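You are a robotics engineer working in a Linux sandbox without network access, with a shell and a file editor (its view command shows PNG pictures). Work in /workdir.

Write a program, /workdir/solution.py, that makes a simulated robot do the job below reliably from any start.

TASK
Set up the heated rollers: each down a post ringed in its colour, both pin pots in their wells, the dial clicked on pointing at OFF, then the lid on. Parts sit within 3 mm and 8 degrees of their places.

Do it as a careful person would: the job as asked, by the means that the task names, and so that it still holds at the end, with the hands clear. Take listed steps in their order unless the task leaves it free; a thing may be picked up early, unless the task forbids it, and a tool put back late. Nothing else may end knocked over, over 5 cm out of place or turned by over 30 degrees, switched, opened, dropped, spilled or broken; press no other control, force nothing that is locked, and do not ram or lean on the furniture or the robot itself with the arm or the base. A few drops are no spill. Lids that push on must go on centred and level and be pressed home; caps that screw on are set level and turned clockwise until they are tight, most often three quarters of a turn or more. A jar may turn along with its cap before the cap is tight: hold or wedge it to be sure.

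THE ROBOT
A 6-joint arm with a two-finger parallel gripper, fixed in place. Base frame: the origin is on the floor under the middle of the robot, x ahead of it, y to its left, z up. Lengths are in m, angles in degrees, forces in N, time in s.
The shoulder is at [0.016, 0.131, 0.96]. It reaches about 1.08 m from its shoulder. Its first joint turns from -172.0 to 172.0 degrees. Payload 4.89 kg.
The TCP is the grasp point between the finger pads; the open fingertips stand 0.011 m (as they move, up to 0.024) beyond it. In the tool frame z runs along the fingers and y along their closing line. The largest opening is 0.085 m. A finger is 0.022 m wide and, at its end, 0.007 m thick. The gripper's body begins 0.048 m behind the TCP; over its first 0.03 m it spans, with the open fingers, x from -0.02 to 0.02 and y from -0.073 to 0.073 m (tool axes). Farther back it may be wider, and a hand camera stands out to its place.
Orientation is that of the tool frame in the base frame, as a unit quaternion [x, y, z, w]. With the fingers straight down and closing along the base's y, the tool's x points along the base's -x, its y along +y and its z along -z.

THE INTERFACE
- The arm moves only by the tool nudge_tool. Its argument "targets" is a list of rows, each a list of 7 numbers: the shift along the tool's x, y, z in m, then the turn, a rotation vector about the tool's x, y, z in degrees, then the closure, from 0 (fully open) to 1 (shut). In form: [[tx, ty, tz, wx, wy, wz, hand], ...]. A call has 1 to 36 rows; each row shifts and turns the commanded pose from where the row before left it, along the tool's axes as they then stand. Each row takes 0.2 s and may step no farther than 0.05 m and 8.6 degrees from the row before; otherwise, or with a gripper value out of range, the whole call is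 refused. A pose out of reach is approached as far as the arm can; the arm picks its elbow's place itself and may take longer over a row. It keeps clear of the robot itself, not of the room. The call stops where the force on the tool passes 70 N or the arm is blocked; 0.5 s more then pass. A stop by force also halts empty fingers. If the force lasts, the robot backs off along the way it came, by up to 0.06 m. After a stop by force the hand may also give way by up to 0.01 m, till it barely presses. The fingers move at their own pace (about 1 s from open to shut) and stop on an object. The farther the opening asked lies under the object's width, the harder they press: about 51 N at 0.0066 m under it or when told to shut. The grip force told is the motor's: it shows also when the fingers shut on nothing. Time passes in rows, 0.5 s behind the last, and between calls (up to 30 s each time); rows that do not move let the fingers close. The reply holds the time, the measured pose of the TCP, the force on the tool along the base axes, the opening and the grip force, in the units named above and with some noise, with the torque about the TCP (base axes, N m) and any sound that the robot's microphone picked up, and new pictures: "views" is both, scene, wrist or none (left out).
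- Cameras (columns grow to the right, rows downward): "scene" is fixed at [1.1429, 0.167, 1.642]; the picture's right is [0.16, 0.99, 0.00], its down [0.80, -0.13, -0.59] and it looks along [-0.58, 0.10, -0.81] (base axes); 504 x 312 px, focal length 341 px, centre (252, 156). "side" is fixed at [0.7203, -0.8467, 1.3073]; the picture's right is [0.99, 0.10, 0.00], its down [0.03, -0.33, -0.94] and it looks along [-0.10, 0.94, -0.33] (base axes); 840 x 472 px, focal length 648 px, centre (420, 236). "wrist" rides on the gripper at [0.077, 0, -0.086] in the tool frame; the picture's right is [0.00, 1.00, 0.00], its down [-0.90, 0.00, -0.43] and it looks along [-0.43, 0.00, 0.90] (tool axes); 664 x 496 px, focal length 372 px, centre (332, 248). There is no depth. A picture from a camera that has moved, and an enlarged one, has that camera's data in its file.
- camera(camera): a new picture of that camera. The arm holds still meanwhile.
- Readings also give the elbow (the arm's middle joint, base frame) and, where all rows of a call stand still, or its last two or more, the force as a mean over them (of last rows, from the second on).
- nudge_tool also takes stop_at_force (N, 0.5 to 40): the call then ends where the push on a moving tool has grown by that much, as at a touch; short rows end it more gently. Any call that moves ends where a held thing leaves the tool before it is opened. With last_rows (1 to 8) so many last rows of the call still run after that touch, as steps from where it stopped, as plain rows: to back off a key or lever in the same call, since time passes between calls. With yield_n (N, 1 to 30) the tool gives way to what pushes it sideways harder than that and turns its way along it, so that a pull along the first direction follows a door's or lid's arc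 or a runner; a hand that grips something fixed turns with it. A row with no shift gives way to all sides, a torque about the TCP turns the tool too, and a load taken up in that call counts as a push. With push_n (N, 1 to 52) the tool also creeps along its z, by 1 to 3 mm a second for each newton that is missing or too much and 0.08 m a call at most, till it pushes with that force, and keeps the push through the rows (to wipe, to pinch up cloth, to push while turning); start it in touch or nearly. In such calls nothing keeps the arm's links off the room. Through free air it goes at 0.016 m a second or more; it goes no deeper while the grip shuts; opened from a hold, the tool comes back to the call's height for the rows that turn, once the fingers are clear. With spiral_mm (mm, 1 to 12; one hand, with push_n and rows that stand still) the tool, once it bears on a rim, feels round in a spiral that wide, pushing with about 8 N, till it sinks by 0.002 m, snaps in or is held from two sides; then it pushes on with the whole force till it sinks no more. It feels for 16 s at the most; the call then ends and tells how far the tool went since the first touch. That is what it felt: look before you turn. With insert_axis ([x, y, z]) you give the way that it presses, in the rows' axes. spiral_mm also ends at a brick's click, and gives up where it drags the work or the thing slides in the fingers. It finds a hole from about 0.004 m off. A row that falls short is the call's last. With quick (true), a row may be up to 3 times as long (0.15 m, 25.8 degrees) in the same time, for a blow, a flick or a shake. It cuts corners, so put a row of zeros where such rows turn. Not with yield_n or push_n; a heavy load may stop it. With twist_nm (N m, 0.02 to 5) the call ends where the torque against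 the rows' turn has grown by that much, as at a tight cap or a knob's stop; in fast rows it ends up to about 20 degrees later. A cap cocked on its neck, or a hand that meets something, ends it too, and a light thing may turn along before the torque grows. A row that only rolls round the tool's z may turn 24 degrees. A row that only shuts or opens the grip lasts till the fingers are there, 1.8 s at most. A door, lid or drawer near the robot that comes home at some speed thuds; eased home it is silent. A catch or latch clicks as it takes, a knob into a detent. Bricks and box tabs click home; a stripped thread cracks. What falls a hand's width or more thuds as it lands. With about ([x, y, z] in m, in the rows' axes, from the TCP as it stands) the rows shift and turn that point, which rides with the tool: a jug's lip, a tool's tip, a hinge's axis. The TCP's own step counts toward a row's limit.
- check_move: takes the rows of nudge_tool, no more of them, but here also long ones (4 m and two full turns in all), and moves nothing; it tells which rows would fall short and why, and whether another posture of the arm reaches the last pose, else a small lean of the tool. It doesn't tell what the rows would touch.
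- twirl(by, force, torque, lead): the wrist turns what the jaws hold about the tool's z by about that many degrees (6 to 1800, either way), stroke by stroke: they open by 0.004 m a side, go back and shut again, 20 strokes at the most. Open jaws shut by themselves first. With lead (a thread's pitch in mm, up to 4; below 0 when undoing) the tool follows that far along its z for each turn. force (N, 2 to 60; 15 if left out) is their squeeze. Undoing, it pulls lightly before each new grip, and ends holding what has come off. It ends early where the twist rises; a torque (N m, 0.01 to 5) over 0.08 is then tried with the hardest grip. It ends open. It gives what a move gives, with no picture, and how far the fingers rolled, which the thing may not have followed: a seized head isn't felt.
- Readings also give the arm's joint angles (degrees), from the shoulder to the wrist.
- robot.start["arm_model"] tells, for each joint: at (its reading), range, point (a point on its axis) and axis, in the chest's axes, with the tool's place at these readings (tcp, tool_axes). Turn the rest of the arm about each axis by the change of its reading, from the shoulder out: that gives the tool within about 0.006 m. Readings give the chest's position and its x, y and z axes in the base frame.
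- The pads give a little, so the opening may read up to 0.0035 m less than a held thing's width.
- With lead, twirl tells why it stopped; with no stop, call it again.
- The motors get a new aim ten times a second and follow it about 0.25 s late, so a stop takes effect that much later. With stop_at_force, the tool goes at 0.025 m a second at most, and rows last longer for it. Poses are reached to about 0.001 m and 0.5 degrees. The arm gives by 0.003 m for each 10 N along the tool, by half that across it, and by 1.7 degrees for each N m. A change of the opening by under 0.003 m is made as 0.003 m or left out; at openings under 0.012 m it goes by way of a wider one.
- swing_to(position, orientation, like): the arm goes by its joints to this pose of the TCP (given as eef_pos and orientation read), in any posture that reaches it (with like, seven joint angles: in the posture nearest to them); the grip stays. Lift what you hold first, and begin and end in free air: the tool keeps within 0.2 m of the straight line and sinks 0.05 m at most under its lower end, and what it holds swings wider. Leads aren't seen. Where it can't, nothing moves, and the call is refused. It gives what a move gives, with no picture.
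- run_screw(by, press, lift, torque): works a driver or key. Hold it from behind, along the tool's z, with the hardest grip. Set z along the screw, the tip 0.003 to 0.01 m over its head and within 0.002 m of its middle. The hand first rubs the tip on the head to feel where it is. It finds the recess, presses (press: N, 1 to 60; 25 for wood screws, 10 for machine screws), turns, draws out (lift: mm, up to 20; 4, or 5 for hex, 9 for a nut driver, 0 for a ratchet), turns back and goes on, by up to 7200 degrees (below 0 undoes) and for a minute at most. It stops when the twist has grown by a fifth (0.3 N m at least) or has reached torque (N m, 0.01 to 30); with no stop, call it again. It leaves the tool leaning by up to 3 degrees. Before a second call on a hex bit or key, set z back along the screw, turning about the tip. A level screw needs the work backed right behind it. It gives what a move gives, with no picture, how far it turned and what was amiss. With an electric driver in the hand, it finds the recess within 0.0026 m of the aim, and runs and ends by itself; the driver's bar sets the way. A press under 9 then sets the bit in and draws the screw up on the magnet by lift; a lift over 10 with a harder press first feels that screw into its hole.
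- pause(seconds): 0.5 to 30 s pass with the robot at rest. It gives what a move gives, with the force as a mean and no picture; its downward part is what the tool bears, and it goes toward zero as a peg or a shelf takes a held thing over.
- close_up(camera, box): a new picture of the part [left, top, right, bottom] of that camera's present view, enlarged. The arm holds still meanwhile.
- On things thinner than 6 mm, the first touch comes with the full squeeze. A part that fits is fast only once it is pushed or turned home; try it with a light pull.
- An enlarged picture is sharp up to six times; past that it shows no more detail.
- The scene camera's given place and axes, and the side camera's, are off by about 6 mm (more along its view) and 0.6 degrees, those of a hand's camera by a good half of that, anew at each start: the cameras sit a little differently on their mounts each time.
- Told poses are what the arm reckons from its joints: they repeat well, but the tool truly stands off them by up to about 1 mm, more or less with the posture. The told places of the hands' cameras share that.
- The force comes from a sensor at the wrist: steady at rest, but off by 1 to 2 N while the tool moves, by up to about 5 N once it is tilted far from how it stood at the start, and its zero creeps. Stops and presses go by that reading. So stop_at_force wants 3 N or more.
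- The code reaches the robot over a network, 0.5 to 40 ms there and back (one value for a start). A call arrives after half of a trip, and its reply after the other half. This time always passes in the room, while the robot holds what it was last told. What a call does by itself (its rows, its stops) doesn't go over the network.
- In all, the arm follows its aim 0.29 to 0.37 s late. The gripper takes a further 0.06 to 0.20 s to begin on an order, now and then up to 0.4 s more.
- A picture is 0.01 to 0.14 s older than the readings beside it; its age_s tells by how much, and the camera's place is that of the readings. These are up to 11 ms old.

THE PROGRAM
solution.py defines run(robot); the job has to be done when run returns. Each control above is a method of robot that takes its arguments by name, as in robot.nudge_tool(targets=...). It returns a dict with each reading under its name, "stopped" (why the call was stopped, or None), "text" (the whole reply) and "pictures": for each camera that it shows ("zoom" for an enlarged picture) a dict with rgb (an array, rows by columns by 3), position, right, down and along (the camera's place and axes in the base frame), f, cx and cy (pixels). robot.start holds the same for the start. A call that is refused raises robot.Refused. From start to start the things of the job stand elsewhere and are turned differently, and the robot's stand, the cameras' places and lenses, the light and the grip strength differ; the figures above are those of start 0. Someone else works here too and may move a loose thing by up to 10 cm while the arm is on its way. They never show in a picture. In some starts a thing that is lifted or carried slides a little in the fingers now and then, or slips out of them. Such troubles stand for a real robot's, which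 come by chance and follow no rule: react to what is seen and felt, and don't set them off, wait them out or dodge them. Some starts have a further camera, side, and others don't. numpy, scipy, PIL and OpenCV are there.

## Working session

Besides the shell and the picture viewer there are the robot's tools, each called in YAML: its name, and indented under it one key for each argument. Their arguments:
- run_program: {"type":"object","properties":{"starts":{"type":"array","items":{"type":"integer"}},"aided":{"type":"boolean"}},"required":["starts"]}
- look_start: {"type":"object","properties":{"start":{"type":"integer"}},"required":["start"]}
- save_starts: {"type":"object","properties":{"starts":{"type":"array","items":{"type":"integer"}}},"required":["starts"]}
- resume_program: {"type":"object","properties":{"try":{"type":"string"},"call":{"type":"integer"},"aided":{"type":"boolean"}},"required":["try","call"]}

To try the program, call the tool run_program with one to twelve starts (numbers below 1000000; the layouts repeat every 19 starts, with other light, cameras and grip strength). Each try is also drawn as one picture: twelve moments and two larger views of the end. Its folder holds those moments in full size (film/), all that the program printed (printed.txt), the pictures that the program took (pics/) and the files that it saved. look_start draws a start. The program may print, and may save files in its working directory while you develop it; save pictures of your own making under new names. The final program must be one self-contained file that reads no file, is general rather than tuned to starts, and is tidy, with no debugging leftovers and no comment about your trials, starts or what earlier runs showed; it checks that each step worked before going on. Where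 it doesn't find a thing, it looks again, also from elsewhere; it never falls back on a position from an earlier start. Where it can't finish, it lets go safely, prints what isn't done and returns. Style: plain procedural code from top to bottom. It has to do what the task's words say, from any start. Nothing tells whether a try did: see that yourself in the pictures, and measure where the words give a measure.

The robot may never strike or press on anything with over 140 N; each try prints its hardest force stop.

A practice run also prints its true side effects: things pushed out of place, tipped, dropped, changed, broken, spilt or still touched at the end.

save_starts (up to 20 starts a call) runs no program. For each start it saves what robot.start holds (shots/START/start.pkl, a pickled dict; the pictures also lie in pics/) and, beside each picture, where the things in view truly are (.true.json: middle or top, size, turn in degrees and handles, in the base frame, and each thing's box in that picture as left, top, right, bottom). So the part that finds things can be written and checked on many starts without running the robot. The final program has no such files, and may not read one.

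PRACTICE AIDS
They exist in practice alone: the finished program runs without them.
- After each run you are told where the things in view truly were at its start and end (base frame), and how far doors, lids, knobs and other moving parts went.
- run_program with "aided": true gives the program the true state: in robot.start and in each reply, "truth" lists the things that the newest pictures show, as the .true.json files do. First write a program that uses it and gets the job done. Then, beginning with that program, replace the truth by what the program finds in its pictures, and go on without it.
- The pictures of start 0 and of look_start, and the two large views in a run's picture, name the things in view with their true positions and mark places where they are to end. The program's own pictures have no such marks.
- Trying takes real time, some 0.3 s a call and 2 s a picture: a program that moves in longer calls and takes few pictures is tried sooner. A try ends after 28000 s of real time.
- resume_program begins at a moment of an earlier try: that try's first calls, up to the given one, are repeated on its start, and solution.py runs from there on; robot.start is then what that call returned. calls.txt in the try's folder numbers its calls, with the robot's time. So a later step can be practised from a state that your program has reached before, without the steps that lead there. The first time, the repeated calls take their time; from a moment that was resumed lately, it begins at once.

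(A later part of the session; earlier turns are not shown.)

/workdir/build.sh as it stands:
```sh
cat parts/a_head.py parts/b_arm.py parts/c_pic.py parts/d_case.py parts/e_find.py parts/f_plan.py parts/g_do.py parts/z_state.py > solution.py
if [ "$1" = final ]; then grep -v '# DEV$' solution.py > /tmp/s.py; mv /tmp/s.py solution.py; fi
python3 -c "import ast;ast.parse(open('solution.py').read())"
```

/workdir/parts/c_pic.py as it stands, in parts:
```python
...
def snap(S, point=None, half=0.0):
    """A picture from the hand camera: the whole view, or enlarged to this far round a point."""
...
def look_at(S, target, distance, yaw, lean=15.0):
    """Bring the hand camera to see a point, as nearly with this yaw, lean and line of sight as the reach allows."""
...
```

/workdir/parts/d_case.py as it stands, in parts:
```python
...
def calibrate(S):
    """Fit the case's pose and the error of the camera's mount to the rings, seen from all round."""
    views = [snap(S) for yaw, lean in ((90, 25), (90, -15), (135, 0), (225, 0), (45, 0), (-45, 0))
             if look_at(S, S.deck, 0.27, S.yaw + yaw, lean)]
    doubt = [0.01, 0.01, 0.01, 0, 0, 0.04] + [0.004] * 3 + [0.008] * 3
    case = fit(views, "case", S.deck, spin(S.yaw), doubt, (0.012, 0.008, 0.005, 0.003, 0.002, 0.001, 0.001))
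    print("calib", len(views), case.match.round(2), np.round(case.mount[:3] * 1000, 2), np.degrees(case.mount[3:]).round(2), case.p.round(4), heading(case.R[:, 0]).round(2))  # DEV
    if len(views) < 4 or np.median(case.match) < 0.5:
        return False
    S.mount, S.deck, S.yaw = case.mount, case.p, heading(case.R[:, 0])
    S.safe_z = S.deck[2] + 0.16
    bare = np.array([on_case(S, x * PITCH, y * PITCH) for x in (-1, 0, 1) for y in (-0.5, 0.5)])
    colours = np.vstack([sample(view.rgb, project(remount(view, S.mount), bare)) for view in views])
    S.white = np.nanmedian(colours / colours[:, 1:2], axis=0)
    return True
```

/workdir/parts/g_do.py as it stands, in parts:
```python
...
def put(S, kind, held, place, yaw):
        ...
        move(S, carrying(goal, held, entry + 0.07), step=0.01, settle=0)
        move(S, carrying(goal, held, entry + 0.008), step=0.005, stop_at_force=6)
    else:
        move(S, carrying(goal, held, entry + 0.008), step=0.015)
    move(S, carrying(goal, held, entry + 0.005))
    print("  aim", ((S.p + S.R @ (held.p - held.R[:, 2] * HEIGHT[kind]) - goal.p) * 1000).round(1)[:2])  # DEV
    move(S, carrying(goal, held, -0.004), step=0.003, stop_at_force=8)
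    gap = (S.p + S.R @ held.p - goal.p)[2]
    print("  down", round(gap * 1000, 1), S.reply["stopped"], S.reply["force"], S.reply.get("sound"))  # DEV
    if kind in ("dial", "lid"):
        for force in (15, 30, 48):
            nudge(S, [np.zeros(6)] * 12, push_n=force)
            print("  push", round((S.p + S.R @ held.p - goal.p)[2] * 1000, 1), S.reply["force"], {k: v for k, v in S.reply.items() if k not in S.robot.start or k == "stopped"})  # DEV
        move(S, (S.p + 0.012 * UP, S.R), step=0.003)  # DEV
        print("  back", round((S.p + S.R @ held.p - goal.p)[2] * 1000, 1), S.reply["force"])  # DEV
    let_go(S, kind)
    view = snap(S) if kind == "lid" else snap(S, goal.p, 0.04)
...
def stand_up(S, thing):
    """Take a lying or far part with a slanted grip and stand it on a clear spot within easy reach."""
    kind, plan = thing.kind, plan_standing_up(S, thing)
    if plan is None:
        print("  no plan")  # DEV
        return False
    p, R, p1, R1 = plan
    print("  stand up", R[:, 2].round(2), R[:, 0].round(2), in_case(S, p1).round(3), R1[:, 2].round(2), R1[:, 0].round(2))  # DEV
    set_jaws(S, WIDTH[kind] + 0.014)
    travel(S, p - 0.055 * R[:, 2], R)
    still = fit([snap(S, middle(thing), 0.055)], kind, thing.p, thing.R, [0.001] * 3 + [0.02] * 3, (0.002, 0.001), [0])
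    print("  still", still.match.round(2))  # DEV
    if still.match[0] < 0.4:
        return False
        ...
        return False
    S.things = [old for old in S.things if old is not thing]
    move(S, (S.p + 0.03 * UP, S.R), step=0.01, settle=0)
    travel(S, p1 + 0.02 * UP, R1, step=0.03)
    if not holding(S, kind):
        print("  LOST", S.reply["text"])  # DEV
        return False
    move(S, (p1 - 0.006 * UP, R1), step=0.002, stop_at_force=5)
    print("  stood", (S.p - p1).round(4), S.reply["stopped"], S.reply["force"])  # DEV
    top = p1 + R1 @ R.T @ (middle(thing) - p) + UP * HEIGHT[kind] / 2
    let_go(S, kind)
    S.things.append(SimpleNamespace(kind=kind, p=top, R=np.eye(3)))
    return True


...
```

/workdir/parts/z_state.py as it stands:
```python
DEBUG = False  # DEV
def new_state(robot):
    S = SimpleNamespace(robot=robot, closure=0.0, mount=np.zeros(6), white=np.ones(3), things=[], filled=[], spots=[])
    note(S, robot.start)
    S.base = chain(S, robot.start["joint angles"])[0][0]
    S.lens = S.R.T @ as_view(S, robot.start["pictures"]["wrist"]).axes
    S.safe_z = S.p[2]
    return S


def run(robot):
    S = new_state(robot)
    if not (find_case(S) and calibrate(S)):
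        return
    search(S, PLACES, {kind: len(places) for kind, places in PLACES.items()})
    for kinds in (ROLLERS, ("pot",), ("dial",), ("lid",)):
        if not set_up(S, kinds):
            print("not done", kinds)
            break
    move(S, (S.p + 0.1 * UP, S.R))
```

```bash
cd /workdir; python3 - <<'E'
s=open('parts/z_state.py').read()
s=s.replace("DEBUG = False  # DEV\n","""DEBUG = False  # DEV
def dump(S, name, *more):  # DEV
    import pickle, copy  # DEV
    T = copy.copy(S); T.robot = SimpleNamespace(start=S.robot.start)  # DEV
    pickle.dump((T, *more), open(f"{name}_{round(S.reply['time'])}.pkl", "wb"))  # DEV
""")
open('parts/z_state.py','w').write(s)
s=open('parts/g_do.py').read()
s=s.replace('''        print("  no plan")  # DEV\n''','''        print("  no plan"); dump(S, "noplan", thing); raise SystemExit  # DEV\n''')
s=s.replace('''S.reply["stopped"], S.reply["force"], S.reply.get("sound"))''','''bool(S.reply["stopped"]), S.reply["force"], S.reply.get("sound"))''').replace('''(S.p - p1).round(4), S.reply["stopped"]''','''(S.p - p1).round(4), bool(S.reply["stopped"])''')
open('parts/g_do.py','w').write(s)
s=open('parts/d_case.py').read()
s=s.replace('''[snap(S) for yaw, lean in ((90, 25), (90, -15), (135, 0), (225, 0), (45, 0), (-45, 0))
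             if look_at(S, S.deck, 0.27, S.yaw + yaw, lean)]''','''[snap(S) for distance, yaw, lean in stations if look_at(S, S.deck, distance, S.yaw + yaw, lean)]''')
s=s.replace('''    views = [snap(S) for distance''','''    stations = [(0.36, 90, 25), (0.25, 90, -15), (0.2, 135, 0), (0.2, 225, 0), (0.32, 180, 5), (0.2, 45, 0), (0.32, 0, 5), (0.2, -45, 0)]
    views = [snap(S) for distance''')
open('parts/d_case.py','w').write(s)
E
bash build.sh
```

```text
(no output)
```

run_program:
  starts: [0]

```text
start 0: the program ran to its end; ended at 528 s after 359 calls; force stops 0; side effects: none; picture: runs/006_start0/film.png
truly, at the start (base frame, m): large roller middle [0.762, 0.228, 0.799], turned 72.0 degrees; large roller middle [0.802, 0.145, 0.799], turned -85.0 degrees; large roller middle [0.902, 0.165, 0.799], turned -168.0 degrees; large roller middle [0.477, 0.482, 0.799], turned -68.0 degrees; medium roller middle [0.523, 0.556, 0.799], turned 58.0 degrees; medium roller middle [0.432, 0.565, 0.799], turned -111.0 degrees; medium roller middle [0.849, 0.354, 0.776], turned 133.0 degrees; medium roller middle [0.852, 0.194, 0.799], turned 40.0 degrees; small roller middle [0.348, 0.46, 0.799], turned -90.0 degrees; small roller middle [0.874, 0.062, 0.799], turned 105.0 degrees; pin pot middle [0.415, 0.432, 0.79], turned -45.0 degrees; pin pot middle [0.805, 0.065, 0.79], turned -137.0 degrees; roller lid middle [0.314, 0.628, 0.817], turned 45.0 degrees; heat dial middle [0.72, 0.076, 0.776], turned 6.0 degrees; roller case middle [0.61, 0.341, 0.811], turned -45.0 degrees; craft board middle [0.576, 0.364, 0.764], turned -45.0 degrees
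truly, at the end (base frame, m): large roller middle [0.608, 0.418, 0.84], turned 135.0 degrees; large roller middle [0.645, 0.381, 0.84], turned -46.0 degrees; large roller middle [0.681, 0.345, 0.84], turned 135.0 degrees; large roller middle [0.571, 0.455, 0.84], turned -45.0 degrees; medium roller middle [0.57, 0.382, 0.84], turned -45.0 degrees; medium roller middle [0.534, 0.418, 0.84], turned -45.0 degrees; medium roller middle [0.645, 0.308, 0.84], turned 135.0 degrees; medium roller middle [0.608, 0.344, 0.84], turned 135.0 degrees; small roller middle [0.535, 0.344, 0.84], turned -45.0 degrees; small roller middle [0.571, 0.307, 0.84], turned 135.0 degrees; pin pot middle [0.497, 0.381, 0.831], turned -75.0 degrees; pin pot middle [0.608, 0.271, 0.831], turned -136.0 degrees; roller lid middle [0.589, 0.364, 0.851], turned -45.0 degrees; heat dial middle [0.664, 0.232, 0.811], turned -45.0 degrees; roller case middle [0.61, 0.342, 0.811], turned -45.0 degrees; craft board middle [0.577, 0.365, 0.764], turned -45.0 degrees
truly, parts that move: face brush head turns from 0 (shut) to 360 (open) degrees: 0 at the start, 0 to 0 on the way, 0 at the end; palette lid turns from 0 (shut) to 115 (open) degrees: -0 at the start, -0 to -0 on the way, -0 at the end; right bench drawer slides from 0 (shut) to 280 (open) mm: 0 at the start, 0 to 0 on the way, 0 at the end; face brush button slides from 0 (shut) to 2 (open) mm: -0 at the start, -0 to -0 on the way, -0 at the end
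0.0295 39.1 [-0.5, 0.1, 0.1]
  hand [0.62] [-0.6  0.5  1.8] [ 0.  0. -0.] 0.0295
  case [0.6] [-0.7  0.9  0. ] -0.02
  hand [0.73] [-0.4  0.7  2. ] [-0.3  0.3 -0. ] 0.0295
  aim [-0.3  0.2]
  down -0.9 False [-0.9, -0.4, 7.0] None
  sits [0.89] [-0.2  0.3 -0.6] [0. 0. 0.]
pot [0.806 0.065 0.792] 417
  inspect pot [1.] [0.805  0.066  0.7912] 0.0 0.0
  above [1.] [1.] [0.8051 0.066  0.7909] 0.0
  grip 0.0301 38.8 [-0.3, 0.5, 0.2]
  hand [0.8] [0.3 1.1 1.6] [ 0. -0.  0.] 0.0301
  case [0.5] [-0.8 -0.7  0. ] -0.03
  hand [0.84] [-0.1  1.   1.8] [ 0.3 -0.1  0. ] 0.0301
  aim [0.5 0.1]
  down -0.4 True [-0.2, 0.4, 0.9] None
  sits [0.83] [ 0.1  0.  -0.7] [0. 0. 0.]
dial [0.72  0.077 0.778] 444
  inspect dial [1. 1.] [0.7204 0.0774 0.7775] 0.0 96.4
  above [0.99 1.  ] [1. 1.] [0.7202 0.0773 0.7768] 96.6
  grip 0.0301 49.5 [-0.3, 0.4, 0.0]
  hand [0.75 1.  ] [ 0.7 -0.1 10.3] [-0.   0.1  0.2] 0.0301
  case [0.5] [-1.  -1.2  0. ] 0.02
  hand [0.66 1.  ] [1.4 0.5 9.2] [-0.3  1.3 -0.1] 0.0301
  aim [0.2 0. ]
  down 8.5 True [-0.1, 0.2, 0.6] None
  push 8.1 [-1.9, -2.9, 15.7] {'stopped': None, 'mean force': [-3.5, -2.84, 13.91], "joints allow a turn about the tool's z of": [210.0, -130.0]}
  push -3.5 [-5.1, -4.5, 27.8] {'stopped': None, 'mean force': [-3.96, -3.97, 24.12], "joints allow a turn about the tool's z of": [210.0, -130.0], 'heard': 'snap'}
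  push -4.7 [-7.0, -4.7, 45.4] {'stopped': None, 'mean force': [-7.79, -5.02, 45.4], "joints allow a turn about the tool's z of": [210.0, -130.0]}
  back -4.6 [1.3, -5.0, 19.3]
  sits [0.97 1.  ] [-0.2 -0.9 -0.1] [0.  0.  0.1]
lid [0.311 0.629 0.814] 483
  inspect lid [0.95 0.89] [0.3141 0.6284 0.8166] 0.0 45.4
  above [0.94 0.83] [0.97 0.75] [0.314  0.6285 0.8167] 45.4
  grip 0.014 51.1 [-0.8, -0.3, 1.3]
  hand [0.75 0.6 ] [-0.6  0.5  7.3] [ 0.   0.  -0.2] 0.014
  case [0.7] [-0.3  1.   0. ] -0.01
  hand [0.78 0.59] [0.4 1.1 7.2] [ 0.2  0.1 -0. ] 0.014
  aim [-0.6  0. ]
  down -0.4 True [-0.7, 0.0, -0.6] None
  push -0.4 [-3.2, -0.6, 13.4] {'stopped': None, 'mean force': [-2.94, -0.81, 11.78], "joints allow a turn about the tool's z of": [100.0, -240.0]}
  push -0.5 [-6.2, -2.6, 28.8] {'stopped': None, 'mean force': [-6.01, -2.21, 26.78], "joints allow a turn about the tool's z of": [100.0, -240.0]}
  push -0.5 [-9.6, -3.6, 44.9] {'stopped': None, 'mean force': [-9.47, -3.77, 44.36], "joints allow a turn about the tool's z of": [100.0, -240.0]}
  back -0.4 [-0.6, 1.2, 19.7]
  sits [0.95 0.7 ] [ 0.8  1.4 -0.1] [0. 0. 0.]
```

```bash
cd /workdir
grep -vE "^  (case|aim|grip|above)" runs/006_start0/printed.txt | cut -c1-150 | sed -n 1,75p
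```

```text
calib 8 [0.79 0.94 0.93 0.93 0.93 0.91 0.93 0.92 0.91 0.87 0.88] [ 0.93 -1.35 -4.42] [-0.02  0.19 -0.6 ] [0.589  0.3631 0.8099] -44.58
  search 0.3 0.02 ['pink', 'pink', 'pink', 'teal', 'yellow', 'pot', 'dial', 'teal']
  search -0.28 0.02 ['pink', 'pink', 'pink', 'teal', 'yellow', 'pot', 'dial', 'teal', 'pink', 'teal', 'teal', 'yellow', 'pot', 'lid']
yellow [0.349 0.459 0.797] 43
  inspect yellow [1. 1.] [0.3484 0.4604 0.8001] 0.0 -89.8
  hand [0.53 0.89] [-0.1  1.1 -2.2] [ 0.  -0.   0.3] 0.0239
  hand [0.59 0.95] [-1.   0.2 -2.1] [0.2 0.  0.1] 0.0239
  down -0.7 True [-0.5, 0.7, 0.5] None
  sits [0.69 1.  ] [ 0.3  0.3 -0.5] [0.  0.  0.3]
pink [0.477 0.484 0.8  ] 72
  inspect pink [1. 1.] [0.4768 0.4828 0.8002] 0.0 -67.0
  hand [0.75 1.  ] [ 0.1  0.9 -3. ] [ 0.  -0.1 -0. ] 0.036
  hand [0.83 1.  ] [-0.6  0.5 -2.1] [ 0.1  0.2 -0. ] 0.036
  down -0.1 True [-0.3, 0.2, 0.2] None
  sits [0.72 1.  ] [ 0.8  0.5 -0.5] [0. 0. 0.]
teal [0.431 0.566 0.798] 100
  inspect teal [1. 1.] [0.4324 0.5655 0.8004] 0.0 69.4
  hand [0.67 1.  ] [-0.   0.8 -2.6] [-0.  -0.  -0.3] 0.0301
  hand [0.69 1.  ] [-0.8  0.1 -2. ] [-0.1  0.3 -0.1] 0.0301
  down -0.0 True [-0.3, 0.1, 0.3] None
  sits [0.83 1.  ] [ 0.2  0.4 -0.2] [0.  0.  0.2]
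teal [0.523 0.558 0.798] 128
  inspect teal [1. 1.] [0.523  0.5573 0.8002] 0.0 58.0
  hand [0.7 1. ] [ 0.9 -0.  -2.2] [ 0.  -0.   0.3] 0.0295
  hand [0.69 1.  ] [ 0.5  0.7 -1.7] [-0.2  0.1 -0.1] 0.0295
  down -0.3 True [0.6, 0.0, 0.7] None
  sits [0.75 1.  ] [-0.1  0.8 -0.8] [ 0.   0.  -0.2]
pink [0.762 0.228 0.801] 158
  inspect pink [1. 1.] [0.7627 0.2284 0.8003] 0.0 72.6
  hand [0.61 1.  ] [-1.   1.2 -1.7] [0.  0.  0.7] 0.0356
  hand [0.75 1.  ] [-2.6  1.2 -1.3] [-0.1  0.1  0. ] 0.0356
  down -0.6 True [-0.1, 0.7, 0.4] None
  sits [0.61 1.  ] [ 0.7 -0.  -0.4] [ 0.   0.  -0.2]
pink [0.803 0.145 0.799] 190
  inspect pink [1. 1.] [0.8026 0.1452 0.7999] 0.0 -84.6
  hand [0.77 0.92] [ 0.2  0.6 -1.8] [ 0.   0.1 -0.2] 0.0356
  hand [0.72 1.  ] [-0.6  0.8 -1.5] [ 0.  -0.   0.3] 0.0356
  down -1.0 True [-0.1, 0.5, 0.4] None
  sits [0.67 1.  ] [ 0.6 -0.2 -0.7] [ 0.   0.  -0.6]
teal [0.852 0.196 0.798] 221
  inspect teal [1.   0.95] [0.8519 0.1948 0.8003] 0.0 40.4
  hand [0.72 0.81] [ 0.7  1.  -2.1] [ 0.   0.1 -0.4] 0.0295
  hand [0.73 0.98] [ 0.1 -0.1 -1.9] [-0.1  0.1  0.1] 0.0295
  down -0.3 True [-0.9, 0.1, 0.6] None
  sits [0.78 1.  ] [ 0.2  0.  -0.6] [0.  0.  0.3]
yellow [0.875 0.063 0.798] 253
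  inspect yellow [1. 1.] [0.8743 0.0631 0.8   ] 0.0 -75.0
  hand [0.58 0.47] [-0.1  1.1 -2.3] [ 0.1 -0.   0.4] 0.0239
  hand [0.66 0.98] [-0.8  0.7 -1.9] [ 0.1  0.1 -0.3] 0.0239
  down -0.2 True [-0.7, 0.6, 0.5] None
  sits [0.7 1. ] [ 0.3  0.3 -0.4] [0.  0.  0.1]
pink [0.902 0.167 0.798] 285
  inspect pink [1. 1.] [0.9026 0.1663 0.8002] 0.0 12.3
  hand [0.66 1.  ] [-0.3  0.6 -1.7] [ 0.1 -0.1 -0.6] 0.0356
  hand [0.81 0.86] [-0.9  0.9 -1. ] [ 0.1  0.4 -0.8] 0.0356
  down -0.1 True [0.1, 0.3, 0.7] None
  sits [0.7 1. ] [ 0.   0.3 -0.4] [ 0.   0.  -0.1]
teal [0.849 0.356 0.774] 315
  inspect teal [0.92] [0.8491 0.3547 0.7762] 89.1 118.1
  stand up [ 0.32  0.3  -0.9 ] [-0.66 -0.61 -0.44] [0.234 0.022 0.005] [-0.45  0.78 -0.42] [-0.21  0.37  0.91]
  still [0.92]
  approach None [-0.0001  0.0003  0.0001]
  stood [ 0.0006 -0.0004 -0.0005] True [1.2, 8.7, -0.5]
teal [0.763 0.228 0.799] 358
  inspect teal [1. 1.] [0.7631 0.2297 0.8002] 0.0 83.3
  hand [0.72 1.  ] [-0.2  1.1 -2.8] [-0.1  0.   0.5] 0.0295
  hand [0.73 0.84] [-1.4  1.3 -2.4] [-0.   0.2 -0.7] 0.0295
  down -0.7 True [-0.7, 0.3, 0.1] None
  sits [0.77 1.  ] [ 0.4 -0.1 -0.2] [0. 0. 0.]
pot [0.416 0.433 0.791] 391
  inspect pot [1.] [0.4162 0.433  0.7911] 0.0 0.0
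  hand [0.62] [-0.6  0.5  1.8] [ 0.  0. -0.] 0.0295
  hand [0.73] [-0.4  0.7  2. ] [-0.3  0.3 -0. ] 0.0295
  down -0.9 False [-0.9, -0.4, 7.0] None
  sits [0.89] [-0.2  0.3 -0.6] [0. 0. 0.]
```

View /workdir/runs/006_start0/film.png

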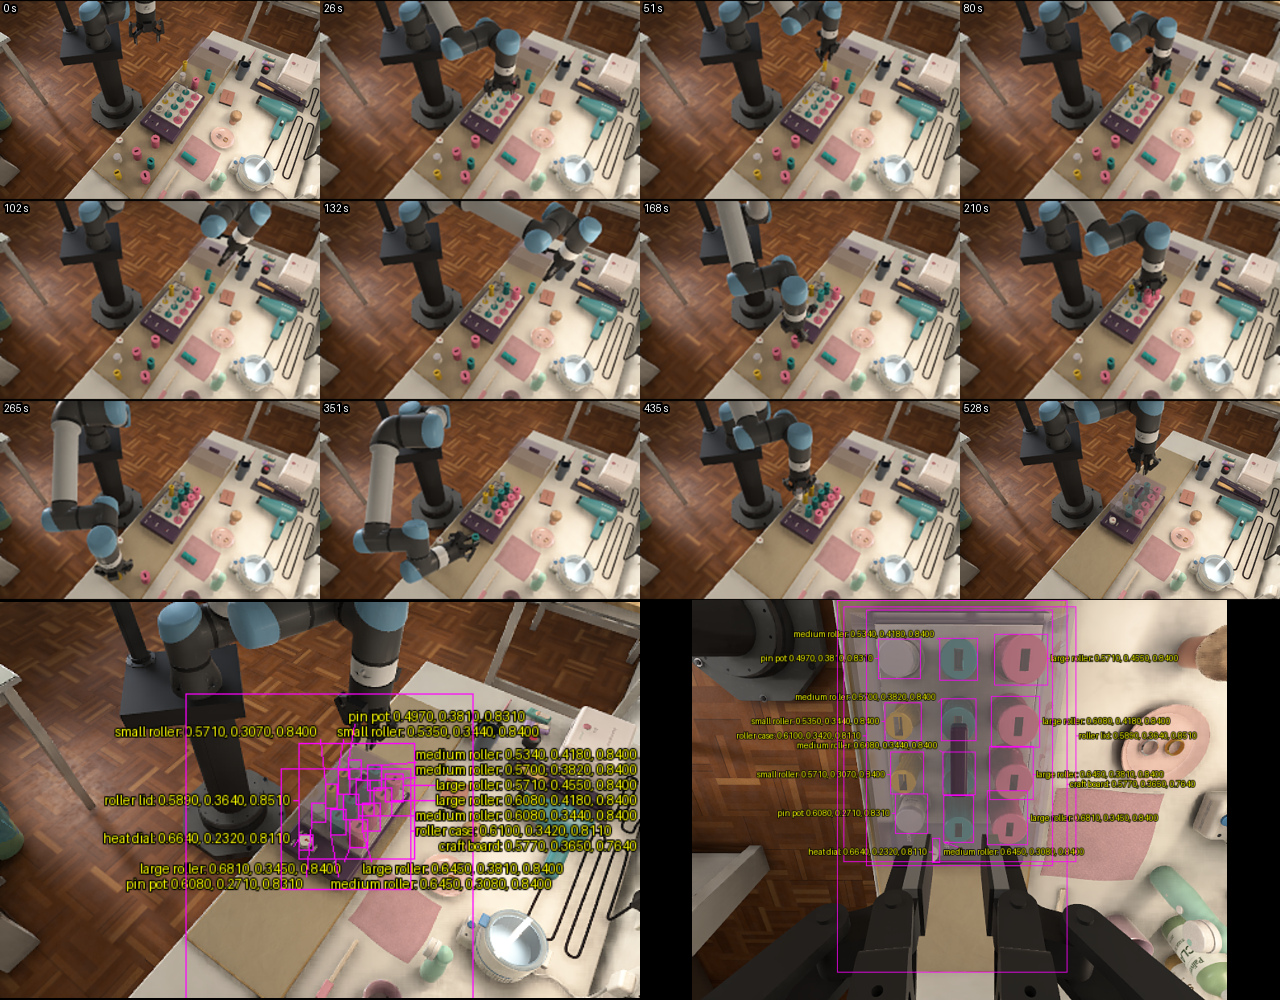

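```bash
cd /workdir && wc -l parts/*.py && cat build.sh && cat parts/a_head.py parts/b_arm.py
```

```text
  102 parts/a_head.py
   83 parts/b_arm.py
  156 parts/c_pic.py
   62 parts/d_case.py
   90 parts/e_find.py
  108 parts/f_plan.py
  216 parts/g_do.py
   24 parts/z_state.py
  841 total
cat parts/a_head.py parts/b_arm.py parts/c_pic.py parts/d_case.py parts/e_find.py parts/f_plan.py parts/g_do.py parts/z_state.py > solution.py
if [ "$1" = final ]; then grep -v '# DEV$' solution.py > /tmp/s.py; mv /tmp/s.py solution.py; fi
python3 -c "import ast;ast.parse(open('solution.py').read())"
"""Set up the heated rollers: rollers on their posts, pin pots in their wells, dial on, lid on.

The hand camera is calibrated on the coloured rings of the case.  Each part is then found,
measured from close by, gripped, looked at in the hand, lowered by touch and checked in its place.
"""
from types import SimpleNamespace

import cv2
import numpy as np
from scipy.spatial.transform import Rotation

UP = np.array([0.0, 0.0, 1.0])
CAMERA = np.array([0.077, 0.0, -0.086])      # the hand camera's place in the tool frame
OPEN = 0.085
TIP = 0.0235                                 # how far the nearly shut fingertips stand beyond the TCP

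# The case, in the frame of its deck: x toward the dial, y toward the pink row, z up.
PITCH = 0.052
PLACES = {"pink": [(i * PITCH, PITCH) for i in (-1.5, -0.5, 0.5, 1.5)],
          "teal": [(i * PITCH, 0.0) for i in (-1.5, -0.5, 0.5, 1.5)],
          "yellow": [(i * PITCH, -PITCH) for i in (-0.5, 0.5)],
          "pot": [(i * PITCH, -PITCH) for i in (-1.5, 1.5)],
          "dial": [(0.1445, -0.040)],
          "lid": [(0.0, 0.0)]}
ROLLERS = ("pink", "teal", "yellow")
PANEL_Z = -0.008
BOARD_Z = -0.0415

# The parts.  A part's frame has its origin in the middle of its top, z up, x along slot, arrow or handle.
WIDTH = {"pink": 0.036, "teal": 0.030, "yellow": 0.024, "pot": 0.030, "dial": 0.030, "lid": 0.014}
HEIGHT = {"pink": 0.062, "teal": 0.062, "yellow": 0.062, "pot": 0.045, "dial": 0.017, "lid": 0.098}
PAINT = {"pink": (185, 103, 133), "teal": (44, 130, 135), "yellow": (182, 156, 55), "pot": (165, 165, 178),
         "dial": (190, 190, 194), "lid": (66, 53, 74), "deck": (170, 170, 170)}
GRIP_DEPTH = {"pink": 0.026, "teal": 0.026, "yellow": 0.026, "pot": 0.022, "dial": 0.013, "lid": 0.016}
SEAT_Z = {"pink": 0.0, "teal": 0.0, "yellow": 0.0, "pot": 0.0, "dial": PANEL_Z + 0.001, "lid": PANEL_Z}
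ENTRY_Z = {"pink": 0.048, "teal": 0.048, "yellow": 0.048, "pot": 0.011, "dial": 0.003, "lid": 0.0}
TINT_SPREAD = {"pink": 0.14, "teal": 0.45, "yellow": 0.35, "pot": 0.07, "dial": 0.08, "lid": 0.13}


# ---------------------------------------------------------------- geometry

def turn(vector):
    """Rotation matrix of a rotation vector in radians."""
    return cv2.Rodrigues(np.asarray(vector, float))[0]


def spin(degrees):
    return turn(UP * np.radians(degrees))


def turn_of(R):
    return Rotation.from_matrix(R).as_rotvec()


def unit(v):
    return v / (np.linalg.norm(v, axis=-1, keepdims=True) + 1e-12)


def heading(v):
    return np.degrees(np.arctan2(v[1], v[0]))


def wrap(angle, period=360.0):
    return (angle + period / 2) % period - period / 2


def slant(R):
    """Degrees by which a part's axis is off the vertical."""
    return np.degrees(np.arccos(np.clip(R[2, 2], -1, 1)))


def facing(yaw, lean=0.0):
    """Tool axes: fingers down, camera looking toward yaw, fingertips swung back by lean."""
    return spin(yaw) @ np.diag([-1.0, 1.0, -1.0]) @ turn([0, np.radians(lean), 0])


def on_case(S, x, y, z=0.0):
    return S.deck + spin(S.yaw) @ [x, y, z]


def in_case(S, points):
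    return (np.asarray(points) - S.deck) @ spin(S.yaw)


def circle(radius, z=0.0, count=48):
    angles = np.linspace(0, 2 * np.pi, count, endpoint=False)
    return np.c_[radius * np.cos(angles), radius * np.sin(angles), np.full(count, z)]


def oblong(length, width, z=0.0, corner=0.0):
    """Outline of a rectangle with rounded corners."""
    return np.vstack([circle(corner, z, 12) + [x * (length / 2 - corner), y * (width / 2 - corner), 0]
                      for x in (-1, 1) for y in (-1, 1)])


def plane(centre, yaw, half, cell):
    """A level square grid of points; its rows run along yaw."""
    ticks = np.arange(-round(half / cell), round(half / cell) + 1) * cell
    x, y = np.meshgrid(ticks, ticks)
    return centre + np.dstack([x, y, 0 * x]) @ spin(yaw).T


# ---------------------------------------------------------------- the arm

def chain(S, angles):
    """Points and axes of the joints, and the tool's pose, at these joint angles."""
    model = S.robot.start["arm_model"]
    R, shift = np.array(S.robot.start["chest axes"]).T, np.array(S.robot.start["chest position"])
    points, axes = [], []
    for angle, at, point, axis in zip(angles, model["at"], model["point"], model["axis"]):
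        points.append(R @ point + shift)
        axes.append(R @ axis)
        R = R @ turn(np.multiply(axis, np.radians(angle - at)))
        shift = points[-1] - R @ point
    return np.array(points), np.array(axes), R @ model["tcp"] + shift, R @ np.array(model["tool_axes"]).T


def split_turn(S, p, R):
    """An orientation as the swing of the fingers from straight down, and a yaw within the wrist's range."""
    axis = np.cross(-UP, R[:, 2])
    swing = axis / (np.linalg.norm(axis) + 1e-12) * np.arccos(np.clip(-R[2, 2], -1, 1))
    out = p - 0.24 * R[:, 2] - S.base
    azimuth = heading(out) - np.degrees(np.arcsin(min(1.0, 0.133 / np.hypot(*out[:2]))))
    return swing, azimuth + wrap(heading(-(turn(-swing) @ R)[:, 0]) - azimuth), azimuth


def posture(S, p, R):
    """The joints' points with the tool at this pose, or None if it is out of comfortable reach."""
    _, yaw, azimuth = split_turn(S, p, R)
    low, high = np.array(S.robot.start["arm_model"]["range"]).T
    angles = np.array([azimuth, 30.0, 0.0, 70.0, 100.0, 90.0, azimuth - yaw])
    for _ in range(25):
        points, axes, tcp, tool = chain(S, angles)
        miss = np.r_[p - tcp, 0.2 * turn_of(R @ tool.T)]
        if np.linalg.norm(miss) < 0.001:
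            inside = (np.minimum(angles - low, high - angles) > 12) | (low == high)
            return points if inside.all() and 20 < angles[5] < 160 else None
        J = np.vstack([np.cross(axes, tcp - points).T, 0.2 * axes.T])
        step = np.degrees(J.T @ np.linalg.solve(J @ J.T + 1e-5 * np.eye(6), miss))
        angles = angles + step * min(1.0, 25 / np.abs(step).max())
    return None


def note(S, reply):
    S.reply = reply
    S.p, S.R = np.array(reply["eef_pos"]), Rotation.from_quat(reply["orientation"]).as_matrix()
    return reply["stopped"]


def nudge(S, rows, **options):
    """Run rows of six numbers with the present grip; tell why they were stopped, if they were."""
    for first in range(0, len(rows), 36):
        targets = [[float(v) for v in row] + [S.closure] for row in rows[first:first + 36]]
        if note(S, S.robot.nudge_tool(targets=targets, **options)):
            break
    return S.reply["stopped"]


def move(S, *poses, step=0.045, settle=1, **options):
    """Go in straight lines through the poses (p, R), turning the way that the wrist's range allows."""
    rows, p, R = [], S.p, S.R
    for goal, axes in poses:
        (swing0, yaw0, _), (swing1, yaw1, _), start = split_turn(S, p, R), split_turn(S, goal, axes), p
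        angle = np.hypot(yaw1 - yaw0, np.degrees(np.linalg.norm(swing1 - swing0))) + 1e-9
        count = int(np.ceil(max(np.linalg.norm(goal - p) / step, angle / 7.5)))
        for t in np.arange(1, count + 1) / count:
            p1, R1 = start + t * (goal - start), turn(swing0 + t * (swing1 - swing0)) @ facing(yaw0 + t * (yaw1 - yaw0))
            rows.append(np.r_[R.T @ (p1 - p), np.degrees(turn_of(R.T @ R1))])
            p, R = p1, R1
    return nudge(S, rows + [np.zeros(6)] * settle, **options)


def travel(S, p, R, **options):
    """Go up to the travelling height, across, and down to this pose."""
    height = max(S.safe_z, min(S.p[2], p[2]))
    lift, drop = np.r_[S.p[:2], max(S.p[2], height)], np.r_[p[:2], max(p[2], height)]
    poses = [(lift, S.R)] * int(lift[2] > S.p[2] + 0.005) + [(drop, R)] + [(p, R)] * int(drop[2] > p[2])
    return move(S, *poses, **options)


def set_jaws(S, opening):
    S.closure = float(np.clip(1 - opening / OPEN, 0, 1))
    nudge(S, [np.zeros(6)])
```

```bash
cd /workdir && cat parts/c_pic.py parts/d_case.py
```

```text
# ---------------------------------------------------------------- pictures

def lab_of(rgb):
    return cv2.cvtColor(np.float32(np.atleast_2d(rgb)[None] if np.ndim(rgb) < 3 else rgb) / 255, cv2.COLOR_RGB2Lab).squeeze()


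def tint_of(rgb):
    """Colour without brightness: the logarithms of red over green and blue over green."""
    rgb = np.float32(rgb) + 4
    return np.log(rgb[..., ::2] / rgb[..., 1:2])


def likeness(rgb, kind):
    """From 0 to 1, how much each pixel has the colour of this kind of part."""
    off = np.linalg.norm(tint_of(rgb) - tint_of(PAINT[kind]), axis=-1) / TINT_SPREAD[kind]
    return np.nan_to_num(1 / (1 + off ** 4))


def as_view(S, picture):
    """A white-balanced picture with its camera's pose as told."""
    axes = Rotation.from_matrix(np.array([picture["right"], picture["down"], picture["along"]]).T).as_matrix()
    rgb = np.float32(picture["rgb"] / S.white)
    return SimpleNamespace(at=np.array(picture["position"]), axes=axes, f=picture["f"], rgb=rgb, lab=lab_of(rgb),
                           centre=np.array([picture["cx"], picture["cy"]]))


def remount(view, mount):
    """The view with its camera shifted and turned in its own axes."""
    return SimpleNamespace(**{**vars(view), "at": view.at + view.axes @ mount[:3], "axes": view.axes @ turn(mount[3:])})


def project(view, points):
    local = (points - view.at) @ view.axes
    return local[..., :2] / np.maximum(local[..., 2:], 1e-3) * view.f + view.centre


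def sample(image, pixels):
    """The image at these pixels; NaN outside it."""
    flat = np.float32(np.clip(pixels - 0.5, -9, 9999)).reshape(len(pixels), -1, 2)
    values = cv2.remap(image, flat[..., 0], flat[..., 1], cv2.INTER_LINEAR, borderValue=(np.nan,) * 4)
    return values.reshape(pixels.shape[:-1] + image.shape[2:])


def snap(S, point=None, half=0.0):
    """A picture from the hand camera: the whole view, or enlarged to this far round a point."""
    if point is None:
        return remount(as_view(S, S.robot.camera(camera="wrist")["pictures"]["wrist"]), S.mount)
    whole = S.robot.start["pictures"]["wrist"]
    size = np.array(whole["rgb"].shape[1::-1])
    local = (S.R.T @ (point - S.p) - CAMERA) @ S.lens
    box = np.minimum(size * half * whole["f"] / np.linalg.norm(local) / size[1], size / 2)
    middle = np.clip(local[:2] / local[2] * whole["f"] + [whole["cx"], whole["cy"]], box, size - box)
    reply = S.robot.close_up(camera="wrist", box=[int(round(v)) for v in np.r_[middle - box, middle + box]])
    return remount(as_view(S, reply["pictures"]["zoom"]), S.mount)


def look_at(S, target, distance, yaw, lean=15.0):
    """Bring the hand camera to see a point, as nearly with this yaw, lean and line of sight as the reach allows."""
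    outward = unit((target - S.base) * [1, 1, 0])
    for slope in np.arange(0, 0.9, 0.1):
        for turned in (0, 25, -25, 50, -50):
            R = facing(yaw + turned, lean)
            R = turn(np.cross(outward, UP) * slope) @ R
            p = target - distance * (R @ [-0.26, 0, 0.966]) - R @ CAMERA
            if posture(S, p, R) is not None:
                return not travel(S, p, R)
    return False


# ---------------------------------------------------------------- fitting shapes to edges

def shape_of(kind):
    """The convex outlines of a thing: points, the colour change at the edge, and the side they face if flat."""
    def toward(colour):
        return unit((lab_of(PAINT[colour]) - lab_of(PAINT["deck"])) * [0, 1, 1])

    if kind == "case":
        return [(np.vstack([oblong(0.2125, 0.1572, z) for z in (0, PANEL_Z)]), np.array([0.5, -0.5, 0.5]), None)] + [
            (circle(WIDTH[colour] / 2 + 0.0028) + [*place, 0], toward(colour), UP)
            for colour in ROLLERS for place in PLACES[colour]]
    if kind == "lid":
        handle = [oblong(0.060 - cut, 0.014 - cut, z, 0.002) for cut, z in ((0.003, 0), (0, -0.002), (0, -0.018), (0.003, -0.02))]
        return [(np.vstack(handle), np.array([-0.4, 0.7, -0.7]), None),
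                (np.vstack([oblong(0.222, 0.166, z) for z in (-0.02, -HEIGHT[kind])]), np.array([0.0, 1.5, -2.0]), None)]
    radius, height = WIDTH[kind] / 2, HEIGHT[kind]
    body = np.vstack([circle(radius - 0.0008, 0), circle(radius, -0.0008), circle(radius, 0.0008 - height)])
    if kind == "pot":
        return [(body, None, None)]
    if kind == "dial":
        return [(body, None, None), (np.array([[0, -0.0035, 0], [0, 0.0035, 0], [0.0133, 0, 0]]), np.array([-0.5, 0.7, 0]), UP)]
    return [(body, toward(kind), None), (oblong(0.016, 0.007), -np.array([1.0, 0, 0]), UP)]


def trace(view, cloud, weights, reach, count):
    """Points round the silhouette of a convex cloud, the nearest real edges, their normals and their strengths."""
    pixels = project(view, cloud)
    order = cv2.convexHull(np.float32(pixels), returnPoints=False)[:, 0]
    sides = pixels[np.roll(order, -1)] - pixels[order]
    lengths = np.linalg.norm(sides, axis=1)
    along = (np.arange(count) + 0.5) / count * lengths.sum()
    k = np.searchsorted(np.cumsum(lengths), along)
    share = ((np.cumsum(lengths)[k] - along) / lengths[k])[:, None]
    points = share * cloud[order[k]] + (1 - share) * cloud[np.roll(order, -1)[k]]
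    normals = unit(sides[k][:, ::-1] * [1, -1])
    scale = view.f / np.linalg.norm(points - view.at, axis=1)
    span = int(reach * scale.mean() * 2) + 5
    lines = project(view, points)[:, None] + normals[:, None] * np.arange(-span, span + 1)[:, None] / 2
    profile = cv2.GaussianBlur(sample(view.lab, lines), (5, 1), 0)
    change = profile[:, :-6] - profile[:, 6:]
    change = np.linalg.norm(change * [0.7, 1.5, 1.5], axis=2) if weights is None else change @ weights
    inside = ~np.isnan(change).any(1)
    change = np.nan_to_num(change)
    rows, best = np.arange(count), np.clip(change.argmax(1), 1, change.shape[1] - 2)
    left, peak, right = (change[rows, best + i] for i in (-1, 0, 1))
    offset = best + 3 - span + np.clip((left - right) / np.minimum(2 * (left - 2 * peak + right), -1e-6), -0.5, 0.5)
    found = lines[:, span] + normals * offset[:, None] / 2
    strength = np.where(peak >= np.maximum(left, right), peak, 0.0)
    return points[inside], found[inside], (normals / scale[:, None])[inside], strength[inside]


def fit(views, kind, p, R, doubt, reaches=(0.004, 0.002, 0.001, 0.001), outlines=None):
    """Fit a thing's pose to the edges in some views.

    doubt gives the expected error of its place (m) and turn (rad) in base axes and, if it has
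    twelve numbers, of the camera's mount.  The result's match is, for each outline, the share
    of it that lies on an edge.
    """
    doubt = np.r_[doubt, np.zeros(12 - len(doubt))]
    shape, x = [part for n, part in enumerate(shape_of(kind)) if outlines is None or n in outlines], np.zeros(12)

    def misses(x):
        R1, moved = turn(x[3:6]) @ R, [remount(view, x[6:]) for view in views]
        return np.concatenate([((project(moved[i], p + x[:3] + local @ R1.T) - found) * normals).sum(1)
                               for i, local, found, normals in seen] + [[]])

    for reach in reaches:
        p1, R1, seen, strengths, owners = p + x[:3], turn(x[3:6]) @ R, [], [[]], [[]]
        for i, view in enumerate(remount(view, x[6:]) for view in views):
            for number, (cloud, weights, side) in enumerate(shape):
                if side is None or unit(view.at - p1) @ R1 @ side > 0.3:
                    size = np.ptp(cloud[:, :2], axis=0).min()
                    points, found, normals, strength = trace(view, p1 + cloud @ R1.T, weights, min(reach, size / 2), 64 if size < 0.1 else 200)
                    seen.append((i, (points - p1) @ R1, found, normals))
                    strengths.append(strength)
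                    owners.append(np.full(len(points), number))
        strong, owners, noise = np.concatenate(strengths) > 2.5, np.concatenate(owners), max(reach / 4, 0.00025)
        for _ in range(3):
            miss = misses(x)
            J = np.array([(misses(x + 1e-3 * step) - miss) * 1e3 if step.any() else 0 * miss for step in np.diag(doubt)])
            weight = strong / (noise ** 2 + miss ** 2) / 8
            x = x - doubt * np.linalg.solve(J * weight @ J.T + np.eye(12), J @ (weight * miss) + x / (doubt + 1e-12))
    good = strong & (abs(misses(x)) < 0.0006)
    match = np.array([good[owners == n].sum() / max((owners == n).sum(), 32) for n in range(len(shape))])
    return SimpleNamespace(kind=kind, p=p + x[:3], R=turn(x[3:6]) @ R, mount=x[6:], match=match)


# ---------------------------------------------------------------- the case

def match_case(view, centre, half, heights, yaws, cell):
    """Score, deck centre and yaw of the best match of the case's colours in a view."""
    grid = plane(np.zeros(3), 0, 0.17, cell)
    pattern = np.zeros(grid.shape, np.float32) + lab_of(PAINT["lid"])
    pattern[(abs(grid[..., 0]) < 0.106) & (abs(grid[..., 1]) < 0.079)] = lab_of(PAINT["deck"])
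    for colour in ROLLERS:
        for place in PLACES[colour]:
            pattern[np.linalg.norm(grid[..., :2] - place, axis=2) < WIDTH[colour] / 2 + 0.003] = lab_of(PAINT[colour])
    rows, columns = abs(grid[:, 0, 1]) < 0.088, grid[0, :, 0] > -0.115
    pattern, corner = pattern[rows][:, columns] * np.float32([0.4, 1, 1]), grid[rows][:, columns][0, 0]
    best = (0.0, None, None)
    for z in heights:
        for yaw in yaws:
            ground = plane(np.r_[centre[:2], z], yaw, half, cell)
            image = sample(view.lab, project(view, ground))
            filler = np.random.default_rng(0).normal([50, 0, 0], 1, image.shape)
            image = np.float32(np.where(np.isnan(image), filler, image) * [0.4, 1, 1])
            _, score, _, (x, y) = cv2.minMaxLoc(cv2.matchTemplate(image, pattern, cv2.TM_CCOEFF_NORMED))
            if score > best[0]:
                best = (score, ground[y, x] - spin(yaw) @ corner, yaw)
    return best


def find_case(S):
    """Rough pose of the case from the first pictures, or else from a sweep of the hand camera."""
    level = S.base[2] - 0.15
    for azimuth in [None] + [heading(S.p - S.base) + k for k in (0, 45, -45, 90, -90)]:
        if azimuth is None:
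            views = [as_view(S, S.robot.start["pictures"][name]) for name in ("scene", "wrist")]
        else:
            look_at(S, np.r_[(S.base + spin(azimuth) @ [0.62, 0, 0])[:2], level], 0.45, azimuth)
            views = [snap(S), as_view(S, S.robot.camera(camera="scene")["pictures"]["scene"])]
        for view in views:
            score, deck, yaw = match_case(view, S.base, 1.1, [level], range(0, 360, 10), 0.005)
            if score > 0.45 and look_at(S, deck, 0.33, yaw + 90):
                score, deck, yaw = match_case(snap(S), deck, 0.3, deck[2] + np.arange(-0.06, 0.061, 0.012),
                                              yaw + np.arange(-10, 11, 2), 0.0025)
                if score > 0.6:
                    S.deck, S.yaw = deck, yaw
                    return True
    return False


def calibrate(S):
    """Fit the case's pose and the error of the camera's mount to the rings, seen from all round."""
    stations = [(0.36, 90, 25), (0.25, 90, -15), (0.2, 135, 0), (0.2, 225, 0), (0.32, 180, 5), (0.2, 45, 0), (0.32, 0, 5), (0.2, -45, 0)]
    views = [snap(S) for distance, yaw, lean in stations if look_at(S, S.deck, distance, S.yaw + yaw, lean)]
    doubt = [0.01, 0.01, 0.01, 0, 0, 0.04] + [0.004] * 3 + [0.008] * 3
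    case = fit(views, "case", S.deck, spin(S.yaw), doubt, (0.012, 0.008, 0.005, 0.003, 0.002, 0.001, 0.001))
    print("calib", len(views), case.match.round(2), np.round(case.mount[:3] * 1000, 2), np.degrees(case.mount[3:]).round(2), case.p.round(4), heading(case.R[:, 0]).round(2))  # DEV
    if len(views) < 4 or np.median(case.match) < 0.5:
        return False
    S.mount, S.deck, S.yaw = case.mount, case.p, heading(case.R[:, 0])
    S.safe_z = S.deck[2] + 0.16
    bare = np.array([on_case(S, x * PITCH, y * PITCH) for x in (-1, 0, 1) for y in (-0.5, 0.5)])
    colours = np.vstack([sample(view.rgb, project(remount(view, S.mount), bare)) for view in views])
    S.white = np.nanmedian(colours / colours[:, 1:2], axis=0)
    return True
```

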